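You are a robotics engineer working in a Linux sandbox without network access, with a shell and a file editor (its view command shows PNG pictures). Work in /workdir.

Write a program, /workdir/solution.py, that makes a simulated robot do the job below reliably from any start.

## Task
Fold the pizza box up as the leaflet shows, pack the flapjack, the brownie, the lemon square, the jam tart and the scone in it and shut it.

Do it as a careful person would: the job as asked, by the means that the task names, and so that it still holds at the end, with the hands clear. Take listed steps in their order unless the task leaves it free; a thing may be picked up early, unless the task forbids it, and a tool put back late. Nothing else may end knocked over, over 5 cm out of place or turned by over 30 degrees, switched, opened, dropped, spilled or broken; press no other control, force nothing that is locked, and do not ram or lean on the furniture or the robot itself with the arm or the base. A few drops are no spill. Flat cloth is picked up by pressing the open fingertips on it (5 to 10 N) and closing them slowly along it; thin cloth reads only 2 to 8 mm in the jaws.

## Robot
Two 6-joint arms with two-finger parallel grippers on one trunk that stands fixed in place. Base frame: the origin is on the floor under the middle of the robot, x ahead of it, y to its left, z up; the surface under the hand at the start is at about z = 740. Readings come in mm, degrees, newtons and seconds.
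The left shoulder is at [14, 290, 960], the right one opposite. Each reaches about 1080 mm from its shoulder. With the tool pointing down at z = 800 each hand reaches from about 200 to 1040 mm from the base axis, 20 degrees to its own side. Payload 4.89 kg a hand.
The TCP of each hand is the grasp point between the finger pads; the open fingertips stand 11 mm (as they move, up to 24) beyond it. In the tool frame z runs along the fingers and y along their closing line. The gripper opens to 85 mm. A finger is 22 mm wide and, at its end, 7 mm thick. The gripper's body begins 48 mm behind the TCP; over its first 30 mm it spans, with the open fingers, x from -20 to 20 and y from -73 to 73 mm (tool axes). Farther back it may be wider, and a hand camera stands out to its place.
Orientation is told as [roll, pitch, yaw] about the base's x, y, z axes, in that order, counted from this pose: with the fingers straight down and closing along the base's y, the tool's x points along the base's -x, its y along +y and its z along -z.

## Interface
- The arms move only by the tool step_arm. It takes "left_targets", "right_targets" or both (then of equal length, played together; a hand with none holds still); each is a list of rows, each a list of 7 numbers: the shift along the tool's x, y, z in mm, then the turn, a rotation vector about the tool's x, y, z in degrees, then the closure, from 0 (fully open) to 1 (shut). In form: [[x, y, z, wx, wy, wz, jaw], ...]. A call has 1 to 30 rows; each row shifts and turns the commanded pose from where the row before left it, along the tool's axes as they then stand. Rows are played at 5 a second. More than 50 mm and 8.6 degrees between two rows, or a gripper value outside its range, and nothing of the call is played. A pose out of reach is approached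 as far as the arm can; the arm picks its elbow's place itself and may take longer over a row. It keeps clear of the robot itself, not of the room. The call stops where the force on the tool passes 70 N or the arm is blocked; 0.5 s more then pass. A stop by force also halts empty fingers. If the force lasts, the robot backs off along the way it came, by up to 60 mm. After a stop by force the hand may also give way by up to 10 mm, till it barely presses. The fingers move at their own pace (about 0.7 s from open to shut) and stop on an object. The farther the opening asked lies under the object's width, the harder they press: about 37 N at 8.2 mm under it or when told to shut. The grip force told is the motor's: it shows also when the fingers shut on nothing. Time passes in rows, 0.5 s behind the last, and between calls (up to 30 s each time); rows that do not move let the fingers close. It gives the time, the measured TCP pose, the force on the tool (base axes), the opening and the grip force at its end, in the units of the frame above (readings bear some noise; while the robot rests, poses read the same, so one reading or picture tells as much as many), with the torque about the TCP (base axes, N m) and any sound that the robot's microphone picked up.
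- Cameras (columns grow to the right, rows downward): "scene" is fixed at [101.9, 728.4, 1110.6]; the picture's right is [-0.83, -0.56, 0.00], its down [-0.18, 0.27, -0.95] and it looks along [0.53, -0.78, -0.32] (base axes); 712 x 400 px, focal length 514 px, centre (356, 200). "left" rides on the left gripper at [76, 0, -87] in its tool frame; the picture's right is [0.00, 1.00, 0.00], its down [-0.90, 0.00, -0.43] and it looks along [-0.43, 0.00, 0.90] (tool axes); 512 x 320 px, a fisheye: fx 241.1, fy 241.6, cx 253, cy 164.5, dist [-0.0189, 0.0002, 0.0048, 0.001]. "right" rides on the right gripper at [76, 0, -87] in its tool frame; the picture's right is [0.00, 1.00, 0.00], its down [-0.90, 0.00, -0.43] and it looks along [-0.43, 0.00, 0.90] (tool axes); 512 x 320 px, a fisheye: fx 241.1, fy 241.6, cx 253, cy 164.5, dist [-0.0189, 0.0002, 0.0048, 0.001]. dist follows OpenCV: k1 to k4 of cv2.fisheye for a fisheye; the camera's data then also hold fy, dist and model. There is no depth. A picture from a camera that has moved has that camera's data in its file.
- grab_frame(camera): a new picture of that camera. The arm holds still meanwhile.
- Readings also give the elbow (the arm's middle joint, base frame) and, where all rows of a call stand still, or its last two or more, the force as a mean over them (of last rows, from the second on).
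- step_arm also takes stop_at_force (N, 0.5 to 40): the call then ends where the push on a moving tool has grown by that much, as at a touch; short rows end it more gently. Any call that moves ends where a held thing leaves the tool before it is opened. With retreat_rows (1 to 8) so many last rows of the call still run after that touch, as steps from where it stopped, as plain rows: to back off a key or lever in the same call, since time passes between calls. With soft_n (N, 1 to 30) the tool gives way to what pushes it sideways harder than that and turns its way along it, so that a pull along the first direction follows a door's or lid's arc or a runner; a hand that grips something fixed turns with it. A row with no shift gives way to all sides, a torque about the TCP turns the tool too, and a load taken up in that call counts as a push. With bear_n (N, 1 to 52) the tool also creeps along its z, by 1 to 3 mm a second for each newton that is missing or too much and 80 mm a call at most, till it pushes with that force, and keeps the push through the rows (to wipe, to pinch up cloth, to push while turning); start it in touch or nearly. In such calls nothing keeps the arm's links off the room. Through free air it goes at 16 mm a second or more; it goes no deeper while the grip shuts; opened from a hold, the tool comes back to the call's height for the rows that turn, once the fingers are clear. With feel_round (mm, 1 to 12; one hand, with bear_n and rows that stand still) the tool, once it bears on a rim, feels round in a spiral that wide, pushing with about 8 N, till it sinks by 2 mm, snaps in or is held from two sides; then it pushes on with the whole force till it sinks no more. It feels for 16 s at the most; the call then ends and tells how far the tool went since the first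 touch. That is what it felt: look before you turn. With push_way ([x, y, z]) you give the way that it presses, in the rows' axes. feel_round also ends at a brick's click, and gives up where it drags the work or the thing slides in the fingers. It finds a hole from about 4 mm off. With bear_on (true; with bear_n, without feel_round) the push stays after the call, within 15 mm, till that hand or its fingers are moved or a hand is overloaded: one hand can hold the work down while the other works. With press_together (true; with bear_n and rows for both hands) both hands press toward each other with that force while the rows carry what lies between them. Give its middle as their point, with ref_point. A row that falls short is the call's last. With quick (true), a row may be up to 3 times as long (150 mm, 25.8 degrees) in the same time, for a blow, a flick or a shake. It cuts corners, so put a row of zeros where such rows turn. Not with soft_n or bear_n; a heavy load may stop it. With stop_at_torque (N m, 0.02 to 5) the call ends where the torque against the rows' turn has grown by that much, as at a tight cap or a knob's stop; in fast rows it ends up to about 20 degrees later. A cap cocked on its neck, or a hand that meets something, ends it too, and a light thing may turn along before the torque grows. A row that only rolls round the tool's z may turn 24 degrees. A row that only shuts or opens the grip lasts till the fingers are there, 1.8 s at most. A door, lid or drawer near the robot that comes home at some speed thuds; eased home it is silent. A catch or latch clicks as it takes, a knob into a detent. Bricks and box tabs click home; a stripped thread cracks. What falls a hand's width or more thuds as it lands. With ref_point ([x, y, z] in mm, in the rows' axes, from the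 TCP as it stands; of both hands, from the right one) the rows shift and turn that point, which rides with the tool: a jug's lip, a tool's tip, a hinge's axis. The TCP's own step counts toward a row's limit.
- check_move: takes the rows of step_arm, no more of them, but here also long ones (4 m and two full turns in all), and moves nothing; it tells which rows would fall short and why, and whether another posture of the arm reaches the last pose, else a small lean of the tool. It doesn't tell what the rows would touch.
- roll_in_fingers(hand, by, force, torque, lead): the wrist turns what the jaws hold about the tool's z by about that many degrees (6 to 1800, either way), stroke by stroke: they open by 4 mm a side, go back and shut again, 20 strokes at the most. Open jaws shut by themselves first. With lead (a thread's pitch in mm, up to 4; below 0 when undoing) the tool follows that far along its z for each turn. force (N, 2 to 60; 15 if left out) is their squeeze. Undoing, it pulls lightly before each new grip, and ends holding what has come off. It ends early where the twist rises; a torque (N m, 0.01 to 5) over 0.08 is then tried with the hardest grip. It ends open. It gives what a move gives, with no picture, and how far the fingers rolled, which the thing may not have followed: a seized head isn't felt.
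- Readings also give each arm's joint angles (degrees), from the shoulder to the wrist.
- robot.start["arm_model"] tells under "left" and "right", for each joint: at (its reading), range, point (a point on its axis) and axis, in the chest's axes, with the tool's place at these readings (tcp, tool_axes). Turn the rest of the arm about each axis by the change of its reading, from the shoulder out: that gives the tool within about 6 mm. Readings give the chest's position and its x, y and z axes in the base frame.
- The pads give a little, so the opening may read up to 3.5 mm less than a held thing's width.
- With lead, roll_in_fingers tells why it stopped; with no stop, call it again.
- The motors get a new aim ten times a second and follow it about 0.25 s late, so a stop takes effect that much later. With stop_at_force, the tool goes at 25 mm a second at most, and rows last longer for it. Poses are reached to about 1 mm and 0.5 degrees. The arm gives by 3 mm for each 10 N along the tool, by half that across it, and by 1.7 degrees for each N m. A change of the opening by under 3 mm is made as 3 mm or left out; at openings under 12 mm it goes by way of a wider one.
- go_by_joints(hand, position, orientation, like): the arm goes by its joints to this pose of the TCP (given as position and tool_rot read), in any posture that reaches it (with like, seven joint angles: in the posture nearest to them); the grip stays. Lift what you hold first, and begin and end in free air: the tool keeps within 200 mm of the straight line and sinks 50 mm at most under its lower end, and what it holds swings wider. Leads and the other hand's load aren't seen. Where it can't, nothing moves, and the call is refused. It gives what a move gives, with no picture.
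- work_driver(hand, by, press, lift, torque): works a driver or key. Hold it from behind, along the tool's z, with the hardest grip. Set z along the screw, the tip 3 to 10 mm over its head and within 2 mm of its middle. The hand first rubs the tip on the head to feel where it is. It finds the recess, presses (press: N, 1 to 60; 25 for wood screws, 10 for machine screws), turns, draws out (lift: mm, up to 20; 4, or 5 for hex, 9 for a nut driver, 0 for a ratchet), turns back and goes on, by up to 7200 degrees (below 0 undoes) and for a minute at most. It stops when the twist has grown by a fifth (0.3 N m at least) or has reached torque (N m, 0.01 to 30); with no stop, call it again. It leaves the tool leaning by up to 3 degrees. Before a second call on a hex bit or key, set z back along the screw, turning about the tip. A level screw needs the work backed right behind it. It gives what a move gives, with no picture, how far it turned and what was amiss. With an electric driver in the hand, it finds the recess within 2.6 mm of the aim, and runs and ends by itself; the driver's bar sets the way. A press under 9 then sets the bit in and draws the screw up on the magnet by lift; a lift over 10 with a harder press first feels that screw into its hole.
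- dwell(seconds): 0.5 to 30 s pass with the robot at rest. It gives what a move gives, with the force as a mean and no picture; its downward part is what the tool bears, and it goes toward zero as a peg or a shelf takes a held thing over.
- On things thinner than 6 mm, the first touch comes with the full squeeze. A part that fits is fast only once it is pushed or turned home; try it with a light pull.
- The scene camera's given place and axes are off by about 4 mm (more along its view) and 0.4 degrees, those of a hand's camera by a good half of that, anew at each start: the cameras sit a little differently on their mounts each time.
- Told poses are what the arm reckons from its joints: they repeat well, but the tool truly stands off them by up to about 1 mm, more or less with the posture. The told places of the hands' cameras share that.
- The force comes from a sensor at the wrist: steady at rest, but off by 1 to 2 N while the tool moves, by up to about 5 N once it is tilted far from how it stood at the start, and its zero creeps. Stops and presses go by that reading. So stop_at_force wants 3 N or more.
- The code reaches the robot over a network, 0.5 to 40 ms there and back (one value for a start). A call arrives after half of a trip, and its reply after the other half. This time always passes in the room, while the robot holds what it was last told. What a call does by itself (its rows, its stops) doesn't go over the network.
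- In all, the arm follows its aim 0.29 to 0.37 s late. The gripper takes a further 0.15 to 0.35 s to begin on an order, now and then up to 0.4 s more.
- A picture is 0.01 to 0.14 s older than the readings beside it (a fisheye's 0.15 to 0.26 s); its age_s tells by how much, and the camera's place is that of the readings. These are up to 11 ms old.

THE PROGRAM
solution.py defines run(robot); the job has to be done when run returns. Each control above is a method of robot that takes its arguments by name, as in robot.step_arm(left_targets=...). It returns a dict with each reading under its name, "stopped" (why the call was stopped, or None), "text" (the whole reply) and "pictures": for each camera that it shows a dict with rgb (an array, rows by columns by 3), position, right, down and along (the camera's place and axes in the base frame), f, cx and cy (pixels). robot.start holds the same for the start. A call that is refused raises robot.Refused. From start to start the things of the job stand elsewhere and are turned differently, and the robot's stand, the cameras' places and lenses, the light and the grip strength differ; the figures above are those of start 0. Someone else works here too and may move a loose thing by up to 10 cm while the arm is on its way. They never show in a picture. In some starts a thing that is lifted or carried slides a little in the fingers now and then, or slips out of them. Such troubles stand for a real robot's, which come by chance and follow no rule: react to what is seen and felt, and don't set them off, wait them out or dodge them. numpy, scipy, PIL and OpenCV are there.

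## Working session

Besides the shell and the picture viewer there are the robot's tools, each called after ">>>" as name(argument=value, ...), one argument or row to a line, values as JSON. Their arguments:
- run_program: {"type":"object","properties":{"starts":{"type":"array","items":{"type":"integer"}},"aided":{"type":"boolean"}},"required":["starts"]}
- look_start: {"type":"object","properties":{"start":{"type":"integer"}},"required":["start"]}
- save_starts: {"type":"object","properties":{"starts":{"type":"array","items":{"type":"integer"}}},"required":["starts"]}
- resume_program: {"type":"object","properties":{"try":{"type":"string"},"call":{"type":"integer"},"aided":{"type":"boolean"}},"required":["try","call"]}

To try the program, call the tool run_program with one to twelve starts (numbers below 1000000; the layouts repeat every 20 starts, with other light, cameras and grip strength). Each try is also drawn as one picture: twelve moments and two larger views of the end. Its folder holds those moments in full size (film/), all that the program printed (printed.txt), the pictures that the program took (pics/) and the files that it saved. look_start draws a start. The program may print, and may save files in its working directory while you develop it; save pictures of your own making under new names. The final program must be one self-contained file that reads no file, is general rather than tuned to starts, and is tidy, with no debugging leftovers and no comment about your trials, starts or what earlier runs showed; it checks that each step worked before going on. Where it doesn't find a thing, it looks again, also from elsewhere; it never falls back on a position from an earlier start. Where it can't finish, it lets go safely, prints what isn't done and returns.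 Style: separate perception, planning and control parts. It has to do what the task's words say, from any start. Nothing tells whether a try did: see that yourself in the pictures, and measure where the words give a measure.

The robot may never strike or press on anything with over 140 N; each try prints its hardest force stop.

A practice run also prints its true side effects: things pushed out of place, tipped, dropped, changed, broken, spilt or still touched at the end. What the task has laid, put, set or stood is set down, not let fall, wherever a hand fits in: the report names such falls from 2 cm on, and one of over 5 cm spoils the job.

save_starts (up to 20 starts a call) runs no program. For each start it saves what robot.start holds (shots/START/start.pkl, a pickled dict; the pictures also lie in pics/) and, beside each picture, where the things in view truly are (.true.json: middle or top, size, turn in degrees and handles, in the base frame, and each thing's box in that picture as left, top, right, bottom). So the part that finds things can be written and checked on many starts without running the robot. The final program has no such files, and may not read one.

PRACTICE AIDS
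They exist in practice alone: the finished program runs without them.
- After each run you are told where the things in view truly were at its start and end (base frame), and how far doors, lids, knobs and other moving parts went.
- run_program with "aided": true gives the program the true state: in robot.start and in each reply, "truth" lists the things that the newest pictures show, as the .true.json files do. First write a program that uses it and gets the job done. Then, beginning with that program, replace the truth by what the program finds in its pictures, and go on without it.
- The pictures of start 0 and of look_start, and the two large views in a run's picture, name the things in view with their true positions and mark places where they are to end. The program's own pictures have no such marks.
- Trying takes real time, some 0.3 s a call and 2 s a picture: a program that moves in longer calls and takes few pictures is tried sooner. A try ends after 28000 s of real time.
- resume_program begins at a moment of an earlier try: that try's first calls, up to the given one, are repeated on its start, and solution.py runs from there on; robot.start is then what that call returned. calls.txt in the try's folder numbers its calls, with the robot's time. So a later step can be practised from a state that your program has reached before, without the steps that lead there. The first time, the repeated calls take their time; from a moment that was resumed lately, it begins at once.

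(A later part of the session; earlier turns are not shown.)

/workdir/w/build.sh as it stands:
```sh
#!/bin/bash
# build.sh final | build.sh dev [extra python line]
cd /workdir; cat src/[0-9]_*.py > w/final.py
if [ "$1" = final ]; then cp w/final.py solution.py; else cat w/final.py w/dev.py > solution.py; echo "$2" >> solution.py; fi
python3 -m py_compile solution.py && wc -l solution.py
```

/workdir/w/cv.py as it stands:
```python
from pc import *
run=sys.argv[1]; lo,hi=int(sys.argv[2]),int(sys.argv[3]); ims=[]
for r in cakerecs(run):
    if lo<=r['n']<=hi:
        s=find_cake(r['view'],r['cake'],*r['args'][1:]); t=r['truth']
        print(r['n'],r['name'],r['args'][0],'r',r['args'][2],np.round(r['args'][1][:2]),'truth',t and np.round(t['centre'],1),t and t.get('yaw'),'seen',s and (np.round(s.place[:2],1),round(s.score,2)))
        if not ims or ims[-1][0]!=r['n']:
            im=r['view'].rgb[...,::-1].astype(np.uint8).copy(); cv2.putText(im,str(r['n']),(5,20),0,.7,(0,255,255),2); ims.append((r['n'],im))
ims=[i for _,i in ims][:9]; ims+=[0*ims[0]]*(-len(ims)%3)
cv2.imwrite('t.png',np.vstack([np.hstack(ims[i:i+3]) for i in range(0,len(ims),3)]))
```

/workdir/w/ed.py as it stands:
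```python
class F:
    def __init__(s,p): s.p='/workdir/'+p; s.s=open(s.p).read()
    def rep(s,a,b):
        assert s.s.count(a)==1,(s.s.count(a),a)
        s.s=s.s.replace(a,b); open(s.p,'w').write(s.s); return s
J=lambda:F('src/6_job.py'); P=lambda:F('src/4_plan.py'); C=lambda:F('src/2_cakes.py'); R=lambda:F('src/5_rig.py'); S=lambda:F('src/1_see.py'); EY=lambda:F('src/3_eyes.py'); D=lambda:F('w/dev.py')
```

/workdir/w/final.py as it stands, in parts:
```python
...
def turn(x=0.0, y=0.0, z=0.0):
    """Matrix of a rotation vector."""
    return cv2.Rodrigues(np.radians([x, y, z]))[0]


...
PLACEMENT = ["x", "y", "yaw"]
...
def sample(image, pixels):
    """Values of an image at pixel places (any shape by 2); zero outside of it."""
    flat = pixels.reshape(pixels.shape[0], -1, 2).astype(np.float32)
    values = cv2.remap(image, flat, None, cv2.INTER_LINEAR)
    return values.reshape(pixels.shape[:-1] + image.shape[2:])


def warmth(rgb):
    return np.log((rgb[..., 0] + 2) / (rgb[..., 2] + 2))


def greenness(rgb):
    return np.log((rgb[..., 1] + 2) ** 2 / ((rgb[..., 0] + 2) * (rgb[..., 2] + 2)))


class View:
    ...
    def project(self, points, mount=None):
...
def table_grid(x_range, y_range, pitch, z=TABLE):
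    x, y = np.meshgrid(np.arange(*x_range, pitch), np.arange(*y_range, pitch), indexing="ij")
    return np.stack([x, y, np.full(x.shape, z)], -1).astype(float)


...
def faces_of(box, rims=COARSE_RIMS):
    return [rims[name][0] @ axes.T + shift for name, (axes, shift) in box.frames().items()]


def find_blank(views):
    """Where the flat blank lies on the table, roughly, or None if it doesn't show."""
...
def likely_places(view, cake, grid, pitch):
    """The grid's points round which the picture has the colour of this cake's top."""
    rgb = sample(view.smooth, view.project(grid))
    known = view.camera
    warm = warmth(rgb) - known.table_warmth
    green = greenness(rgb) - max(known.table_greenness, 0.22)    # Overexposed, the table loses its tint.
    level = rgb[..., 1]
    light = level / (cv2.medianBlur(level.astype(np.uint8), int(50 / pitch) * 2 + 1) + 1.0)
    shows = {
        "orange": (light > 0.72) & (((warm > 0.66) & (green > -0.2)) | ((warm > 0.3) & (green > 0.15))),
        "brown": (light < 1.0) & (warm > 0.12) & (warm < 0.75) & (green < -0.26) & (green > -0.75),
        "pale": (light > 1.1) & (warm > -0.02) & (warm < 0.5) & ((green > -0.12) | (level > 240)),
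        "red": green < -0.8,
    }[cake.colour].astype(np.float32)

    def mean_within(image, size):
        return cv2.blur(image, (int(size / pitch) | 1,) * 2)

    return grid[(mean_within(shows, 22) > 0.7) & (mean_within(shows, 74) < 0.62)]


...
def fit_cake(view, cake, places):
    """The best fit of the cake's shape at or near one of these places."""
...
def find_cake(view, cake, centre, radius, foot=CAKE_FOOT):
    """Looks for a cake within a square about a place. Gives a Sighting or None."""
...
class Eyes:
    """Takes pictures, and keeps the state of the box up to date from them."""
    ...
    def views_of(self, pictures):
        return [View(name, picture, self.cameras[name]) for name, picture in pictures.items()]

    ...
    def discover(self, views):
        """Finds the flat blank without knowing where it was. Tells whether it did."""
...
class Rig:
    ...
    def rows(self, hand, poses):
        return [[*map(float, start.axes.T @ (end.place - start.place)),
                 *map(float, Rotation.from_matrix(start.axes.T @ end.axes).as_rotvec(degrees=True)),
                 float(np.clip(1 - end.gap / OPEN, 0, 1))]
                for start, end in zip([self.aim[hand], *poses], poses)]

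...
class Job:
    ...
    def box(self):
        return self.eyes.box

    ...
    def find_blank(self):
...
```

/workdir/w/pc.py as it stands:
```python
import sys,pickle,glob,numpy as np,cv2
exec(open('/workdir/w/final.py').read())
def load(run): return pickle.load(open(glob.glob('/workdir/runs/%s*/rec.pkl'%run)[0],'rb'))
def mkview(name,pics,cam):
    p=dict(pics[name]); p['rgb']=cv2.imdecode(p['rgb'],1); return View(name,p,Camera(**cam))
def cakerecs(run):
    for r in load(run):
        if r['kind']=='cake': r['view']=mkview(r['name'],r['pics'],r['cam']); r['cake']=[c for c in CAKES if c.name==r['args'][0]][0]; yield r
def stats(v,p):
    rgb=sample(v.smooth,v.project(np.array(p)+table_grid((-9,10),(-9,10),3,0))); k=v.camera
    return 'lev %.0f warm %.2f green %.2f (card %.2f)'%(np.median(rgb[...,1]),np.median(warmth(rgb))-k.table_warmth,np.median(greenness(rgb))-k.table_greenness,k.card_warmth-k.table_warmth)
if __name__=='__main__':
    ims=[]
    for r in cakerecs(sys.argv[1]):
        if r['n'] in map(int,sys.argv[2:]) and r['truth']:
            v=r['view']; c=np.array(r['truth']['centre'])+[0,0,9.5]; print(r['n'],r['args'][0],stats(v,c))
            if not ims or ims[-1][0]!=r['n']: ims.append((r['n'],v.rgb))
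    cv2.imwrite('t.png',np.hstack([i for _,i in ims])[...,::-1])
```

View /workdir/runs/070_start105/film.png

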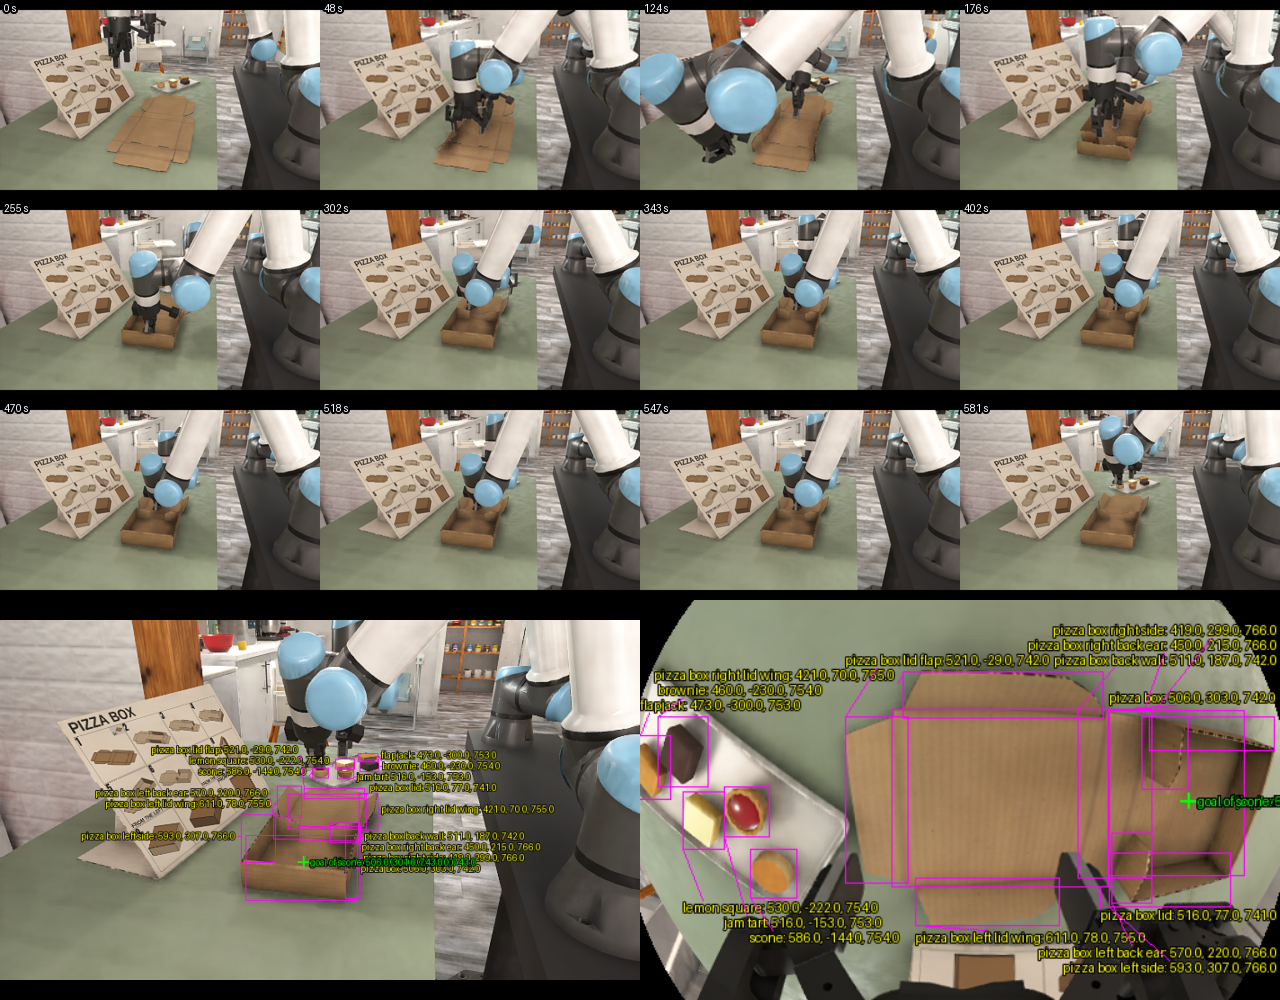

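```bash
cd /workdir/w; cat > tr.py <<'E'
import json,glob,numpy as np
exec(open('final.py').read())
for n in range(20):
    T={t['name']:t for f in glob.glob(f'/workdir/shots/{n}/pics/*.true.json') for t in json.load(open(f))['things']}
    if 'cake tray' not in T: print(n,'no tray'); continue
    t=T['cake tray']; b=np.array(T['pizza box']['centre']); s=np.array(t['size'])
    g=table_grid((-s[0]/2,s[0]/2+.1),(-s[1]/2,s[1]/2+.1),2,0).reshape(-1,3)@turn(z=t['yaw']).T+t['centre']-b
    f=lambda lo,hi:(-354-g[(g[:,0]>lo)&(g[:,0]<hi)][:,1].max()) if ((g[:,0]>lo)&(g[:,0]<hi)).any() else 999
    l=T['box leaflet']
    print(n,b[:2],s,'tray rel',(np.array(t['centre'])-b)[:2].round(),t['yaw'],'gap at pry %.0f, whole edge %.0f, ymax %.0f'%(f(-12,32),f(-70,70),g[:,1].max()),'leaf',(np.array(l['centre'])-b)[:2],l['yaw'],l['size'])
E
python3 tr.py; cat > fb.py <<'E'
import sys,glob,json,numpy as np,cv2
exec(open('final.py').read())
d=glob.glob('/workdir/runs/%s*'%sys.argv[1])[0]+'/pics/'
def load(f):
    j=json.load(open(f[:-3]+'json')); j['rgb']=cv2.imread(f)[...,::-1]; return j
fs=sorted(glob.glob(d+'*.png'))[3:15]
print(json.load(open(fs[1][:-3]+'json')))
E
python3 fb.py 070_start102
```

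```text
{'position': [565.5, 318.7, 1075.3], 'right': [-0.0007, 1.0, -0.0016], 'down': [0.9037, 0.0013, 0.4283], 'along': [0.4283, -0.0011, -0.9037], 'f': 241.1, 'cx': 253.0, 'cy': 164.5, 'fy': 241.6, 'dist': [-0.0189, 0.0002, 0.0048, 0.001], 'model': 'fisheye', 'age_s': 0.23}Traceback (most recent call last):
  File "/workdir/w/tr.py", line 9, in <module>
    l=T['box leaflet']
      ~^^^^^^^^^^^^^^^
KeyError: 'box leaflet'
```

```bash
cd /workdir/w; sed -i "s/l=T\['box leaflet'\]/l=T.get('box leaflet',T['pizza box'])/" tr.py; python3 tr.py; cat > fb.py <<'E'
import sys,glob,json,numpy as np,cv2
exec(open('final.py').read())
np.set_printoptions(precision=1,suppress=True,linewidth=200)
d=glob.glob('/workdir/runs/%s*'%sys.argv[1])[0]+'/pics/'
def load(f):
    j=json.load(open(f[:-3]+'json')); j['rgb']=cv2.imread(f)[...,::-1].copy(); return j
fs=sorted(glob.glob(d+'*.png'))[3:15]
e=Eyes(None); rows=[]
for i in range(0,12,3):
    vs=e.views_of({f.split('_')[-1][:-4]:load(f) for f in fs[i:i+3]})
    r=find_blank(vs); ok=e.discover(vs); print(i,r and np.array([r[k] for k in PLACEMENT]),ok and np.array([e.box[k] for k in PLACEMENT]),[(round(c.table_warmth,2),round(c.card_warmth,2)) for c in e.cameras.values()])
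    ims=[]
    for v in vs:
        im=v.rgb[...,::-1].astype(np.uint8).copy()
        if ok:
            for f in faces_of(e.box): cv2.polylines(im,[np.round(np.clip(v.project(f),-3000,3000)*16).astype(np.int32)],True,(0,0,255),1,cv2.LINE_AA,4)
        ims.append(cv2.resize(im,(round(im.shape[1]*240/im.shape[0]),240)))
    rows.append(np.hstack(ims))
cv2.imwrite('t.png',np.vstack(rows))
E
python3 fb.py 070_start102
```

```text
0 [595. 200.] [150. 280.  12.] tray rel [ -52. -528.] -54.0 gap at pry 31, whole edge 31, ymax -385 leaf [0. 0.] 180.0 [173.0, 183.0, 3.0]
1 [445. 350.] [150. 280.  12.] tray rel [  70. -500.] -125.0 gap at pry 4, whole edge 4, ymax -358 leaf [ 288. -117.] -92.0 [420.0, 193.0, 265.0]
2 [495. 300.] [150. 280.  12.] tray rel [ -56. -494.] 70.0 gap at pry 76, whole edge 55, ymax -376 leaf [309. -91.] -98.0 [420.0, 193.0, 265.0]
3 no tray
4 [395. 150.] [150. 280.  12.] tray rel [ 140. -540.] 11.0 gap at pry 999, whole edge 57, ymax -388 leaf [286. -81.] -90.0 [420.0, 193.0, 265.0]
5 [495. 300.] [150. 280.  12.] tray rel [  12. -520.] -36.0 gap at pry 12, whole edge 9, ymax -363 leaf [ 312. -106.] -97.0 [420.0, 193.0, 265.0]
6 [495. 300.] [150. 280.  12.] tray rel [  37. -522.] 12.0 gap at pry 26, whole edge 18, ymax -369 leaf [ 310. -113.] -95.0 [420.0, 193.0, 265.0]
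7 [495. 150.] [150. 280.  12.] tray rel [  12. -543.] 86.0 gap at pry 112, whole edge 108, ymax -458 leaf [ 291. -114.] -92.0 [420.0, 193.0, 265.0]
8 [495. 150.] [150. 280.  12.] tray rel [ -27. -514.] 124.0 gap at pry 31, whole edge 20, ymax -374 leaf [ 288. -130.] -91.0 [420.0, 193.0, 265.0]
9 [395. 300.] [150. 280.  12.] tray rel [ -22. -524.] 139.0 gap at pry 15, whole edge 15, ymax -369 leaf [293. -75.] -93.0 [420.0, 193.0, 265.0]
10 [445. 200.] [150. 280.  12.] tray rel [-101. -544.] 173.0 gap at pry 60, whole edge 53, ymax -396 leaf [ 291. -154.] -93.0 [420.0, 193.0, 265.0]
11 [445. 250.] [150. 280.  12.] tray rel [-102. -542.] 6.0 gap at pry 999, whole edge 41, ymax -395 leaf [ 294. -131.] -93.0 [420.0, 193.0, 265.0]
12 [445. 250.] [150. 280.  12.] tray rel [ 130. -477.] 98.0 gap at pry 61, whole edge 56, ymax -383 leaf [ 299. -151.] -92.0 [420.0, 193.0, 265.0]
13 [495. 300.] [150. 280.  12.] tray rel [ 143. -538.] 15.0 gap at pry 999, whole edge 59, ymax -383 leaf [ 298. -107.] -95.0 [420.0, 193.0, 265.0]
14 [445. 200.] [150. 280.  12.] tray rel [   5. -522.] -59.0 gap at pry 65, whole edge 42, ymax -386 leaf [ 285. -151.] -89.0 [420.0, 193.0, 265.0]
15 [445. 150.] [150. 280.  12.] tray rel [ 130. -543.] 180.0 gap at pry 999, whole edge 49, ymax -403 leaf [ 285. -153.] -90.0 [420.0, 193.0, 265.0]
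16 [545. 250.] [150. 280.  12.] tray rel [ -85. -543.] -172.0 gap at pry 171, whole edge 40, ymax -394 leaf [0. 0.] 180.0 [173.0, 183.0, 3.0]
17 [595. 250.] [150. 280.  12.] tray rel [ -78. -517.] -158.0 gap at pry 127, whole edge 5, ymax -359 leaf [0. 0.] 180.0 [173.0, 183.0, 3.0]
18 [545. 350.] [150. 280.  12.] tray rel [  19. -515.] 93.0 gap at pry 85, whole edge 83, ymax -433 leaf [ 288. -120.] -90.0 [420.0, 193.0, 265.0]
19 [495. 350.] [150. 280.  12.] tray rel [ -55. -502.] -102.0 gap at pry 81, whole edge 68, ymax -400 leaf [ 321. -109.] -101.0 [420.0, 193.0, 265.0]
0 [500. 280.   0.] [501.7 283.3   0.2] [(np.float32(0.01), np.float32(0.41)), (np.float32(0.01), np.float32(0.26)), (np.float32(-0.03), np.float32(0.38))]
3 [495. 295.   0.] [492.3 299.8   0.1] [(np.float32(0.01), np.float32(0.42)), (np.float32(0.0), np.float32(0.19)), (np.float32(-0.03), np.float32(0.39))]
6 [495. 300.   0.] [492.2 301.4   0.1] [(np.float32(0.01), np.float32(0.41)), (np.float32(0.07), np.float32(0.29)), (np.float32(-0.03), np.float32(0.39))]
9 [505. 270.   0.] [501.9 270.8   0.7] [(np.float32(0.01), np.float32(0.42)), (np.float32(0.0), np.float32(0.23)), (np.float32(-0.03), np.float32(0.38))]
```

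View /workdir/w/t.png

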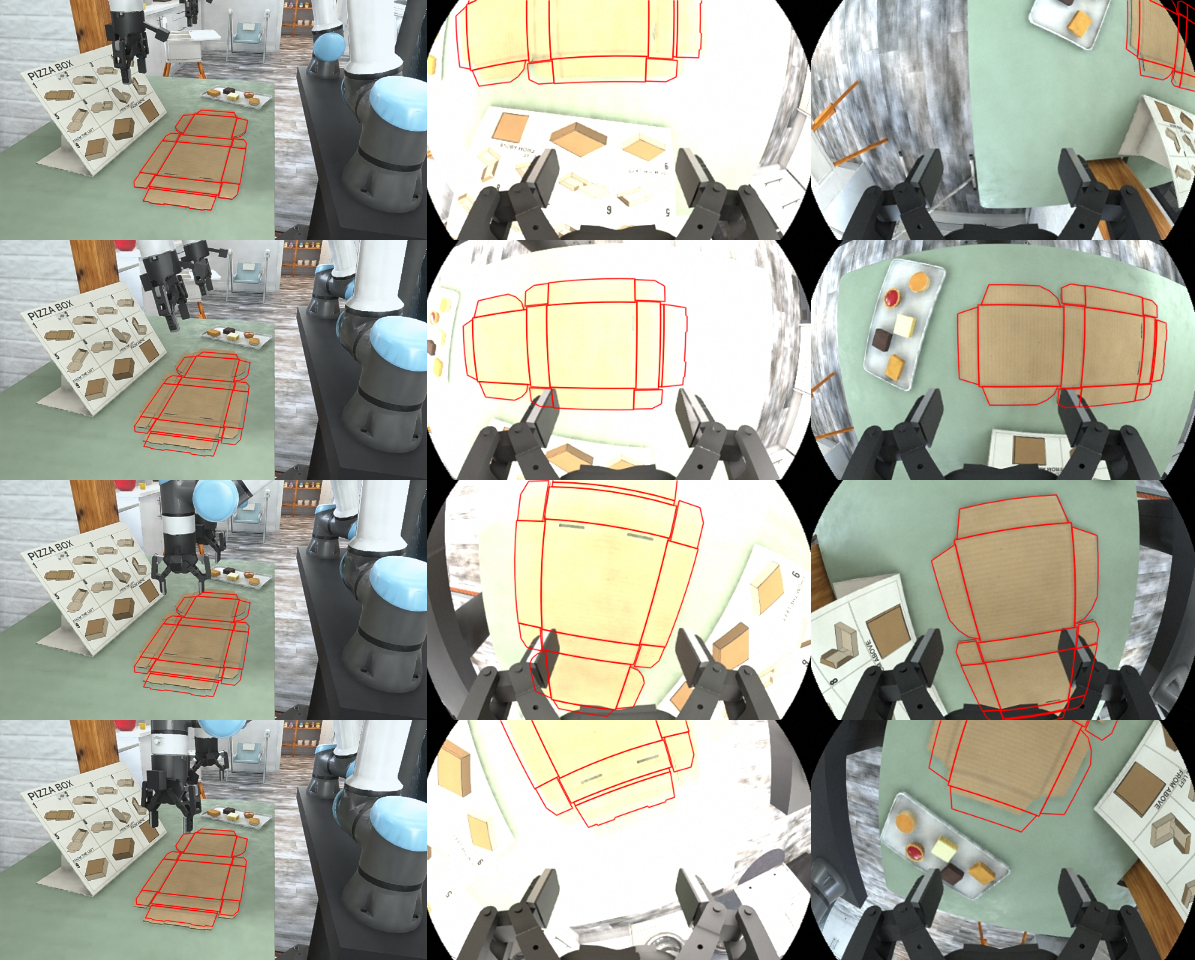

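```bash
cd /workdir/w; grep -n "^29[0] \|^ *290" ../runs/070_start116/calls.txt | cut -c1-400; python3 cv.py 070_start116 331 395 | cut -c1-200
```

```text
290:290 391.1 s step_arm
335 right flapjack r 240 [ 617. -259.] truth [ 420. -201.  753.] -2.0 seen (array([ 422.9, -200.6]), np.float64(0.66))
335 right brownie r 240 [ 617. -259.] truth [ 479. -241.  754.] 4.0 seen (array([ 480.5, -239.8]), np.float64(0.77))
335 right lemon square r 240 [ 617. -259.] truth [ 434. -296.  754.] 10.0 seen None
335 right jam tart r 240 [ 617. -259.] truth [ 493. -336.  753.] 16.0 seen (array([ 491.7, -335.4]), np.float64(0.72))
335 right scone r 240 [ 617. -259.] truth [ 448. -391.  754.] 22.0 seen (array([ 448.1, -390.6]), np.float64(0.61))
338 right flapjack r 240 [ 617. -349.] truth [ 420. -201.  753.] -2.0 seen (array([ 422.5, -201. ]), np.float64(0.65))
338 right brownie r 240 [ 617. -349.] truth [ 479. -241.  754.] 4.0 seen (array([ 480.1, -241.4]), np.float64(0.77))
338 right lemon square r 240 [ 617. -349.] truth [ 434. -296.  754.] 10.0 seen (array([ 436.1, -295.4]), np.float64(0.64))
338 right jam tart r 240 [ 617. -349.] truth [ 493. -336.  753.] 16.0 seen (array([ 491.7, -334.6]), np.float64(0.72))
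338 right scone r 240 [ 617. -349.] truth [ 448. -391.  754.] 22.0 seen (array([ 448.5, -389.8]), np.float64(0.61))
342 right flapjack r 20 [ 423. -201.] truth [ 420. -201.  753.] -2.0 seen (array([ 421.7, -199.4]), np.float64(0.67))
349 right flapjack r 20 [ 422. -199.] truth [ 420. -232.  753.] -1.0 seen None
352 right flapjack r 240 [ 617. -259.] truth [ 420. -232.  753.] -1.0 seen (array([ 421.7, -231. ]), np.float64(0.68))
352 right brownie r 240 [ 617. -259.] truth [ 479. -241.  754.] 4.0 seen (array([ 480.5, -240.2]), np.float64(0.76))
352 right lemon square r 240 [ 617. -259.] truth [ 434. -296.  754.] 10.0 seen None
352 right jam tart r 240 [ 617. -259.] truth [ 493. -336.  753.] 16.0 seen (array([ 491.7, -335.8]), np.float64(0.72))
352 right scone r 240 [ 617. -259.] truth [ 448. -391.  754.] 22.0 seen (array([ 448.5, -390.2]), np.float64(0.6))
355 right flapjack r 240 [ 617. -349.] truth [ 420. -232.  753.] -1.0 seen (array([ 421.3, -231. ]), np.float64(0.68))
355 right brownie r 240 [ 617. -349.] truth [ 479. -241.  754.] 4.0 seen (array([ 480.1, -241.4]), np.float64(0.76))
355 right lemon square r 240 [ 617. -349.] truth [ 434. -296.  754.] 10.0 seen (array([ 434.1, -293.4]), np.float64(0.48))
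355 right jam tart r 240 [ 617. -349.] truth [ 493. -336.  753.] 16.0 seen (array([ 491.7, -334.2]), np.float64(0.71))
355 right scone r 240 [ 617. -349.] truth [ 448. -391.  754.] 22.0 seen (array([ 448.5, -389.8]), np.float64(0.6))
359 right flapjack r 20 [ 421. -231.] truth [ 420. -232.  753.] -1.0 seen (array([ 422.9, -231.8]), np.float64(0.75))
367 right flapjack r 240 [ 617. -259.] truth [ 420. -232.  753.] -1.0 seen (array([ 422.1, -231. ]), np.float64(0.68))
367 right brownie r 240 [ 617. -259.] truth [ 482. -242.  754.] 2.0 seen (array([ 484.1, -240.2]), np.float64(0.73))
367 right lemon square r 240 [ 617. -259.] truth [ 434. -296.  754.] 10.0 seen None
367 right jam tart r 240 [ 617. -259.] truth [ 493. -336.  753.] 16.0 seen (array([ 492.1, -335.8]), np.float64(0.72))
367 right scone r 240 [ 617. -259.] truth [ 448. -391.  754.] 22.0 seen (array([ 448.1, -390.2]), np.float64(0.61))
370 right flapjack r 240 [ 617. -349.] truth [ 420. -232.  753.] -1.0 seen (array([ 421.7, -231. ]), np.float64(0.66))
370 right brownie r 240 [ 617. -349.] truth [ 482. -242.  754.] 2.0 seen (array([ 483.7, -241.8]), np.float64(0.75))
370 right lemon square r 240 [ 617. -349.] truth [ 434. -296.  754.] 10.0 seen None
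370 right jam tart r 240 [ 617. -349.] truth [ 493. -336.  753.] 16.0 seen (array([ 491.7, -335. ]), np.float64(0.72))
370 right scone r 240 [ 617. -349.] truth [ 448. -391.  754.] 22.0 seen (array([ 447.7, -389.8]), np.float64(0.58))
374 right flapjack r 20 [ 422. -231.] truth [ 420. -232.  753.] -1.0 seen (array([ 421.7, -229.8]), np.float64(0.69))
391 right flapjack r 25 [561. 201.] truth [562. 198. 752.] 2.0 seen (array([562.9, 200.6]), np.float64(0.65))
395 right brownie r 20 [ 484. -242.] truth [ 482. -242.  754.] 2.0 seen (array([ 485.7, -239.4]), np.float64(0.73))
```

View /workdir/w/t.png

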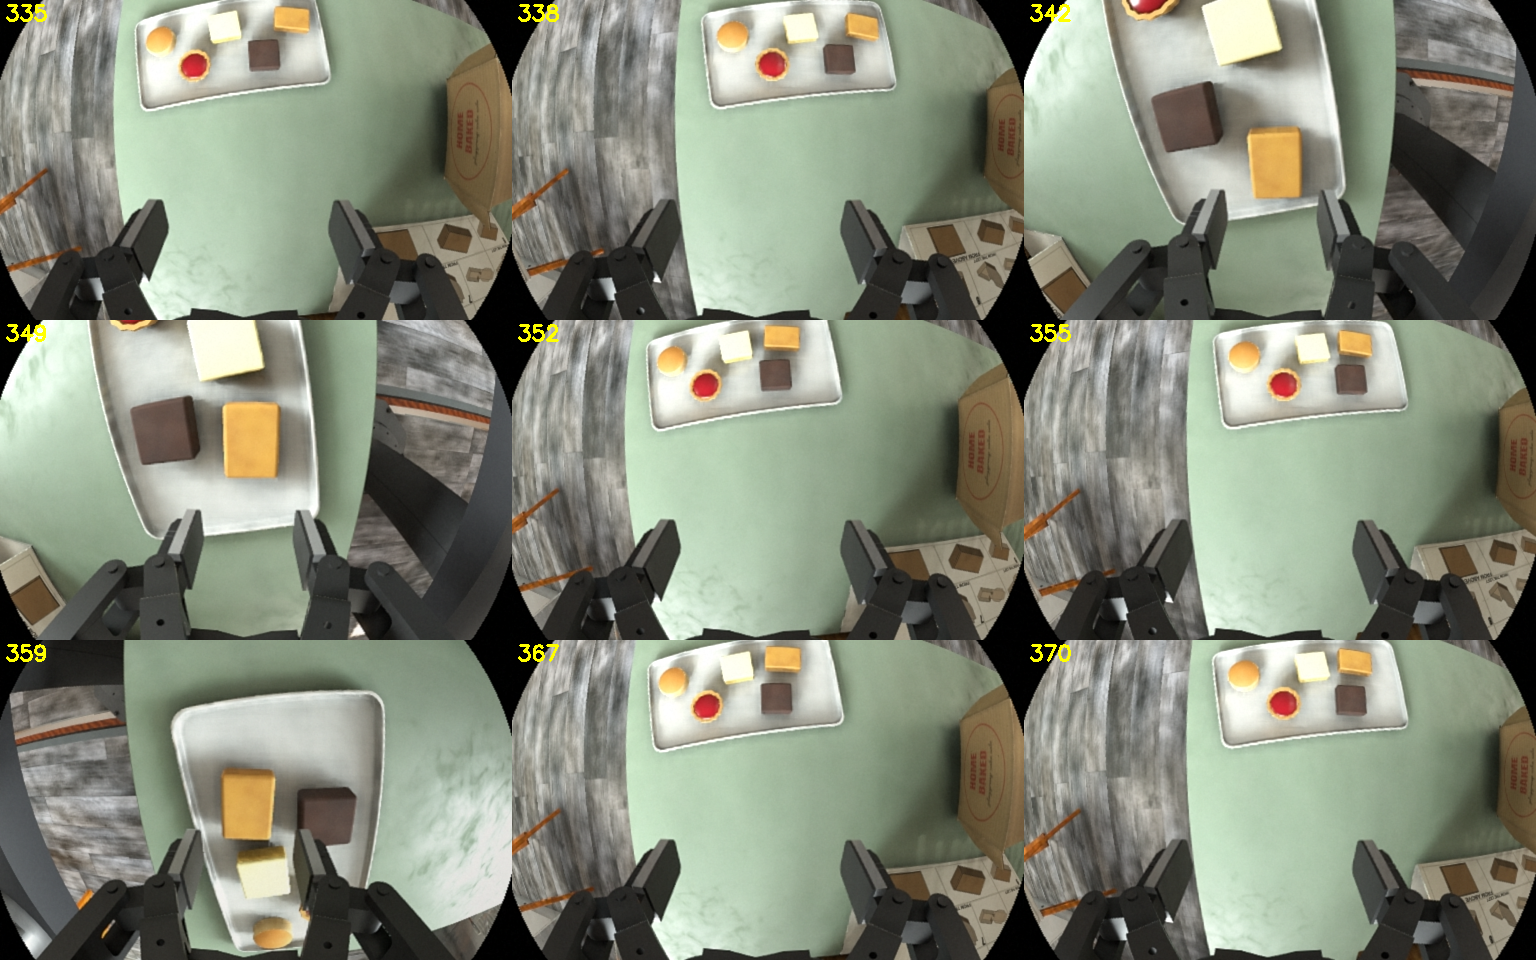

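```bash
cd /workdir/w; cat pc.py pe.py; cat > lv.py <<'E'
from pc import *
ims=[]
for r in cakerecs(sys.argv[1]):
    if r['args'][0]=='lemon square' and r['truth']:
        v=r['view']; t=r['truth']; c=np.array(t['centre'])+[0,0,10]; p=v.project(c[None])[0]
        if not(10<p[0]<500 and 5<p[1]<200): continue
        s=find_cake(v,r['cake'],*r['args'][1:]); g=table_grid((c[0]-50,c[0]+50),(c[1]-50,c[1]+50),2,c[2]); rgb=sample(v.smooth,v.project(g)); top=rgb[20:30,20:30].reshape(-1,3).mean(0); med=np.median(rgb.reshape(-1,3),0)
        print(r['n'],r['args'][2],top.round(),med.round(),'w %.2f %.2f g %.2f'%(warmth(top)-v.camera.table_warmth,warmth(med)-v.camera.table_warmth,greenness(top)-max(.22,v.camera.table_greenness)),v.clipped,s and round(s.score,2), 'fit %.2f'%fit_cake(v,r['cake'],c[None]).score)
        if s is None and len(ims)<3: ims.append(v.rgb[...,::-1].astype(np.uint8)) if r['args'][2]<100 else 0
if ims: cv2.imwrite('t.png',np.hstack(ims))
E
python3 lv.py 070_start116
```

```text
import sys,pickle,glob,numpy as np,cv2
exec(open('/workdir/w/final.py').read())
def load(run): return pickle.load(open(glob.glob('/workdir/runs/%s*/rec.pkl'%run)[0],'rb'))
def mkview(name,pics,cam):
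    p=dict(pics[name]); p['rgb']=cv2.imdecode(p['rgb'],1); return View(name,p,Camera(**cam))
def cakerecs(run):
    for r in load(run):
        if r['kind']=='cake': r['view']=mkview(r['name'],r['pics'],r['cam']); r['cake']=[c for c in CAKES if c.name==r['args'][0]][0]; yield r
def stats(v,p):
    rgb=sample(v.smooth,v.project(np.array(p)+table_grid((-9,10),(-9,10),3,0))); k=v.camera
    return 'lev %.0f warm %.2f green %.2f (card %.2f)'%(np.median(rgb[...,1]),np.median(warmth(rgb))-k.table_warmth,np.median(greenness(rgb))-k.table_greenness,k.card_warmth-k.table_warmth)
if __name__=='__main__':
    ims=[]
    for r in cakerecs(sys.argv[1]):
        if r['n'] in map(int,sys.argv[2:]) and r['truth']:
            v=r['view']; c=np.array(r['truth']['centre'])+[0,0,9.5]; print(r['n'],r['args'][0],stats(v,c))
            if not ims or ims[-1][0]!=r['n']: ims.append((r['n'],v.rgb))
    cv2.imwrite('t.png',np.hstack([i for _,i in ims])[...,::-1])
from pc import *
import collections
from multiprocessing import Pool
def one(run):
  S=collections.defaultdict(list); out=[]
  for r in cakerecs(run):
    if not r['truth'] or r['args'][2]==14 or (run.endswith('110') and r['n']>400): continue
    v=r['view']; k=r['cake']; s=find_cake(v,k,*r['args'][1:]); c=np.array(r['truth']['centre'],float); q=v.project(c); vis=30<q[0]<480 and 20<q[1]<185 and np.abs(c-r['args'][1])[:2].max()<r['args'][2]
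    if s is None:
        if vis: out.append('%d%s%s:MISS'%(r['n'],r['name'][0].upper(),k.name[0]))
        continue
    e=np.abs(s.place-c)[:2].max(); y=0 if k.round else abs(wrap(s.yaw-r['truth']['yaw'],k.symmetry))
    if e>4.5 or y>6: out.append('%d%s:%.0f/%.0f|%d'%(r['n'],k.name[0],e,y,100*s.score))
    else: S[k.name[0]].append(s.score)
  return run[-3:]+' '+' '.join('%s%d'%(k,100*min(v)) for k,v in S.items())+' | '+' '.join(out)
runs=[d.split('/')[-2] for p in sys.argv[1:] for d in sorted(glob.glob('/workdir/runs/%s*/rec.pkl'%p))]
print(*Pool(2).map(one,runs),sep='\n')
335 240 [255. 255. 242.] [213. 212. 195.] w -0.05 -0.02 g -0.23 False None fit 0.61
338 240 [255. 255. 232.] [208. 207. 191.] w -0.01 -0.02 g -0.19 False 0.64 fit 0.64
352 240 [255. 254. 241.] [205. 197. 176.] w -0.05 0.05 g -0.23 False None fit 0.62
355 240 [254. 254. 235.] [201. 194. 174.] w -0.02 0.04 g -0.21 False 0.48 fit 0.64
367 240 [255. 255. 240.] [208. 198. 177.] w -0.04 0.05 g -0.23 False None fit 0.62
370 240 [255. 255. 236.] [202. 194. 176.] w -0.03 0.03 g -0.21 False None fit 0.64
415 240 [255. 255. 233.] [226. 227. 208.] w -0.01 -0.02 g -0.20 False 0.61 fit 0.61
418 240 [254. 254. 231.] [232. 232. 214.] w -0.01 -0.02 g -0.19 False None fit 0.60
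427 240 [254. 255. 241.] [234. 236. 224.] w -0.05 -0.06 g -0.23 False 0.45 fit 0.63
430 240 [255. 255. 236.] [238. 240. 225.] w -0.03 -0.05 g -0.21 False None fit 0.61
434 240 [255. 254. 230.] [209. 207. 189.] w -0.03 -0.03 g -0.18 False None fit 0.54
437 240 [254. 254. 243.] [220. 217. 205.] w -0.08 -0.06 g -0.23 False None fit 0.53
444 240 [255. 255. 230.] [217. 217. 197.] w -0.00 -0.01 g -0.18 False 0.49 fit 0.58
447 240 [255. 255. 245.] [235. 236. 217.] w -0.06 -0.02 g -0.25 False None fit 0.55
454 240 [255. 255. 252.] [219. 212. 190.] w -0.12 0.01 g -0.26 False None fit 0.47
460 240 [255. 255. 249.] [240. 240. 222.] w -0.08 -0.03 g -0.26 False None fit 0.57
463 240 [253. 252. 223.] [225. 227. 210.] w 0.02 -0.03 g -0.17 False 0.5 fit 0.61
472 240 [255. 255. 238.] [232. 234. 221.] w -0.03 -0.05 g -0.22 False 0.45 fit 0.65
475 240 [255. 255. 226.] [229. 232. 217.] w 0.02 -0.05 g -0.17 False None fit 0.65
479 240 [246. 243. 219.] [200. 197. 180.] w -0.01 -0.02 g -0.19 False 0.53 fit 0.53
484 20 [255. 255. 232.] [232. 235. 223.] w -0.01 -0.07 g -0.19 False None fit 0.64
487 240 [255. 255. 235.] [229. 229. 211.] w -0.02 -0.02 g -0.20 False None fit 0.59
490 240 [255. 255. 242.] [245. 247. 229.] w -0.05 -0.03 g -0.24 False None fit 0.56
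499 240 [242. 241. 213.] [209. 211. 198.] w 0.02 -0.05 g -0.17 False 0.68 fit 0.68
502 240 [255. 255. 225.] [228. 230. 215.] w 0.02 -0.05 g -0.16 False 0.62 fit 0.65
506 20 [255. 255. 231.] [232. 235. 223.] w -0.00 -0.06 g -0.19 False None fit 0.62
509 240 [255. 255. 232.] [226. 226. 208.] w -0.01 -0.02 g -0.19 False 0.61 fit 0.61
512 240 [255. 255. 237.] [239. 241. 223.] w -0.03 -0.03 g -0.21 False None fit 0.58
521 240 [255. 255. 236.] [230. 233. 219.] w -0.03 -0.05 g -0.21 False None fit 0.65
524 240 [255. 255. 235.] [236. 239. 225.] w -0.02 -0.05 g -0.21 False None fit 0.62
528 240 [253. 251. 226.] [207. 205. 186.] w -0.01 -0.02 g -0.18 False 0.55 fit 0.54
533 20 [249. 247. 218.] [218. 221. 210.] w 0.03 -0.06 g -0.17 False 0.65 fit 0.64
553 25 [142. 127.  83.] [70. 57. 36.] w 0.42 0.53 g 0.02 False 0.78 fit 0.78
603 70 [158. 143.  97.] [57. 44. 28.] w 0.36 0.55 g 0.01 False 0.88 fit 0.88
```

View /workdir/w/t.png

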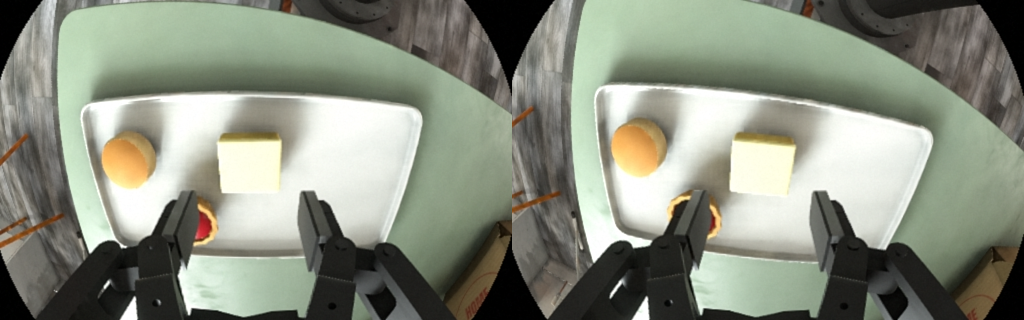

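```bash
cd /workdir/w; python3 pe.py 066 068 070 | cut -c1-420 > pe_before.txt; python3 - <<'E'
from ed import *
C().rep('''"pale": (light > 1.1) & (warm > -0.02) & (warm < 0.5) & ((green > -0.12) | (level > 240)),''',
'''"pale": (warm < 0.5) & (((light > 1.1) & (warm > -0.02) & (green > -0.12)) | ((light > 1.03) & (level > 240))),''')
E
./build.sh dev; python3 pe.py 066 068 070 | cut -c1-420 > pe_after.txt; cat pe_before.txt; echo; cat pe_after.txt
```

```text
1670 solution.py
101 f67 b53 l69 j68 s60 | 
114 f65 b52 l73 j68 s62 | 
118 f67 b54 l65 j70 s60 | 
100 f60 b60 l70 j67 s60 | 
103 f67 b52 l69 s62 j69 | 335j:6/0|70
104 f66 b56 l66 j69 s63 | 
109 f66 b53 l67 j66 s62 | 
110 f57 b73 j59 s49 l66 | 299f:1/7|55
117 f65 b52 l62 j67 s61 | 302f:10/2|45 305f:540/4|63 305b:12/9|45 305l:467/14|45 308f:552/76|64 308s:496/0|55
102  | 
103 f66 b54 l67 j69 s63 | 
105  | 
110 f60 b61 j60 s45 l67 | 
112 f67 b60 l64 j69 s64 | 
116 f65 b50 j68 s58 l53 | 335Rl:MISS 352Rl:MISS 355l:3/26|47 367Rl:MISS 370Rl:MISS 418Rl:MISS 427l:248/13|45 430Rl:MISS 434Ll:MISS 437Ll:MISS 444l:461/17|48 447Rl:MISS 460Rl:MISS 463l:4/19|50 472l:245/13|45 475Rl:MISS 484Rl:MISS 487Rl:MISS 490Rl:MISS 502l:2/6|62 506Rl:MISS 512Rl:MISS 521Rl:MISS 521j:5/0|69 524Rl:MISS

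101 f67 b53 l69 j68 s60 | 
114 f65 b52 l73 j68 s62 | 
118 f67 b54 l65 j70 s60 | 
100 f60 b60 l70 j67 s60 | 
103 f67 b52 l69 s62 j69 | 335j:6/0|70
104 f66 b56 l66 j69 s63 | 
109 f66 b53 l67 j66 s62 | 
110 f57 b73 j59 s49 l66 | 299f:1/7|55
117 f65 b52 l62 j67 s61 | 302f:10/2|45 305f:540/4|63 305b:12/9|45 305l:467/14|45 308f:552/76|64 308s:496/0|55
102  | 
103 f66 b54 l67 j69 s63 | 
105  | 
110 f60 b61 j60 s45 l67 | 
112 f67 b60 l64 j69 s64 | 
116 f65 b50 l52 j68 s58 | 444l:461/17|48 466l:560/7|51 490l:121/39|49 521j:5/0|69
```

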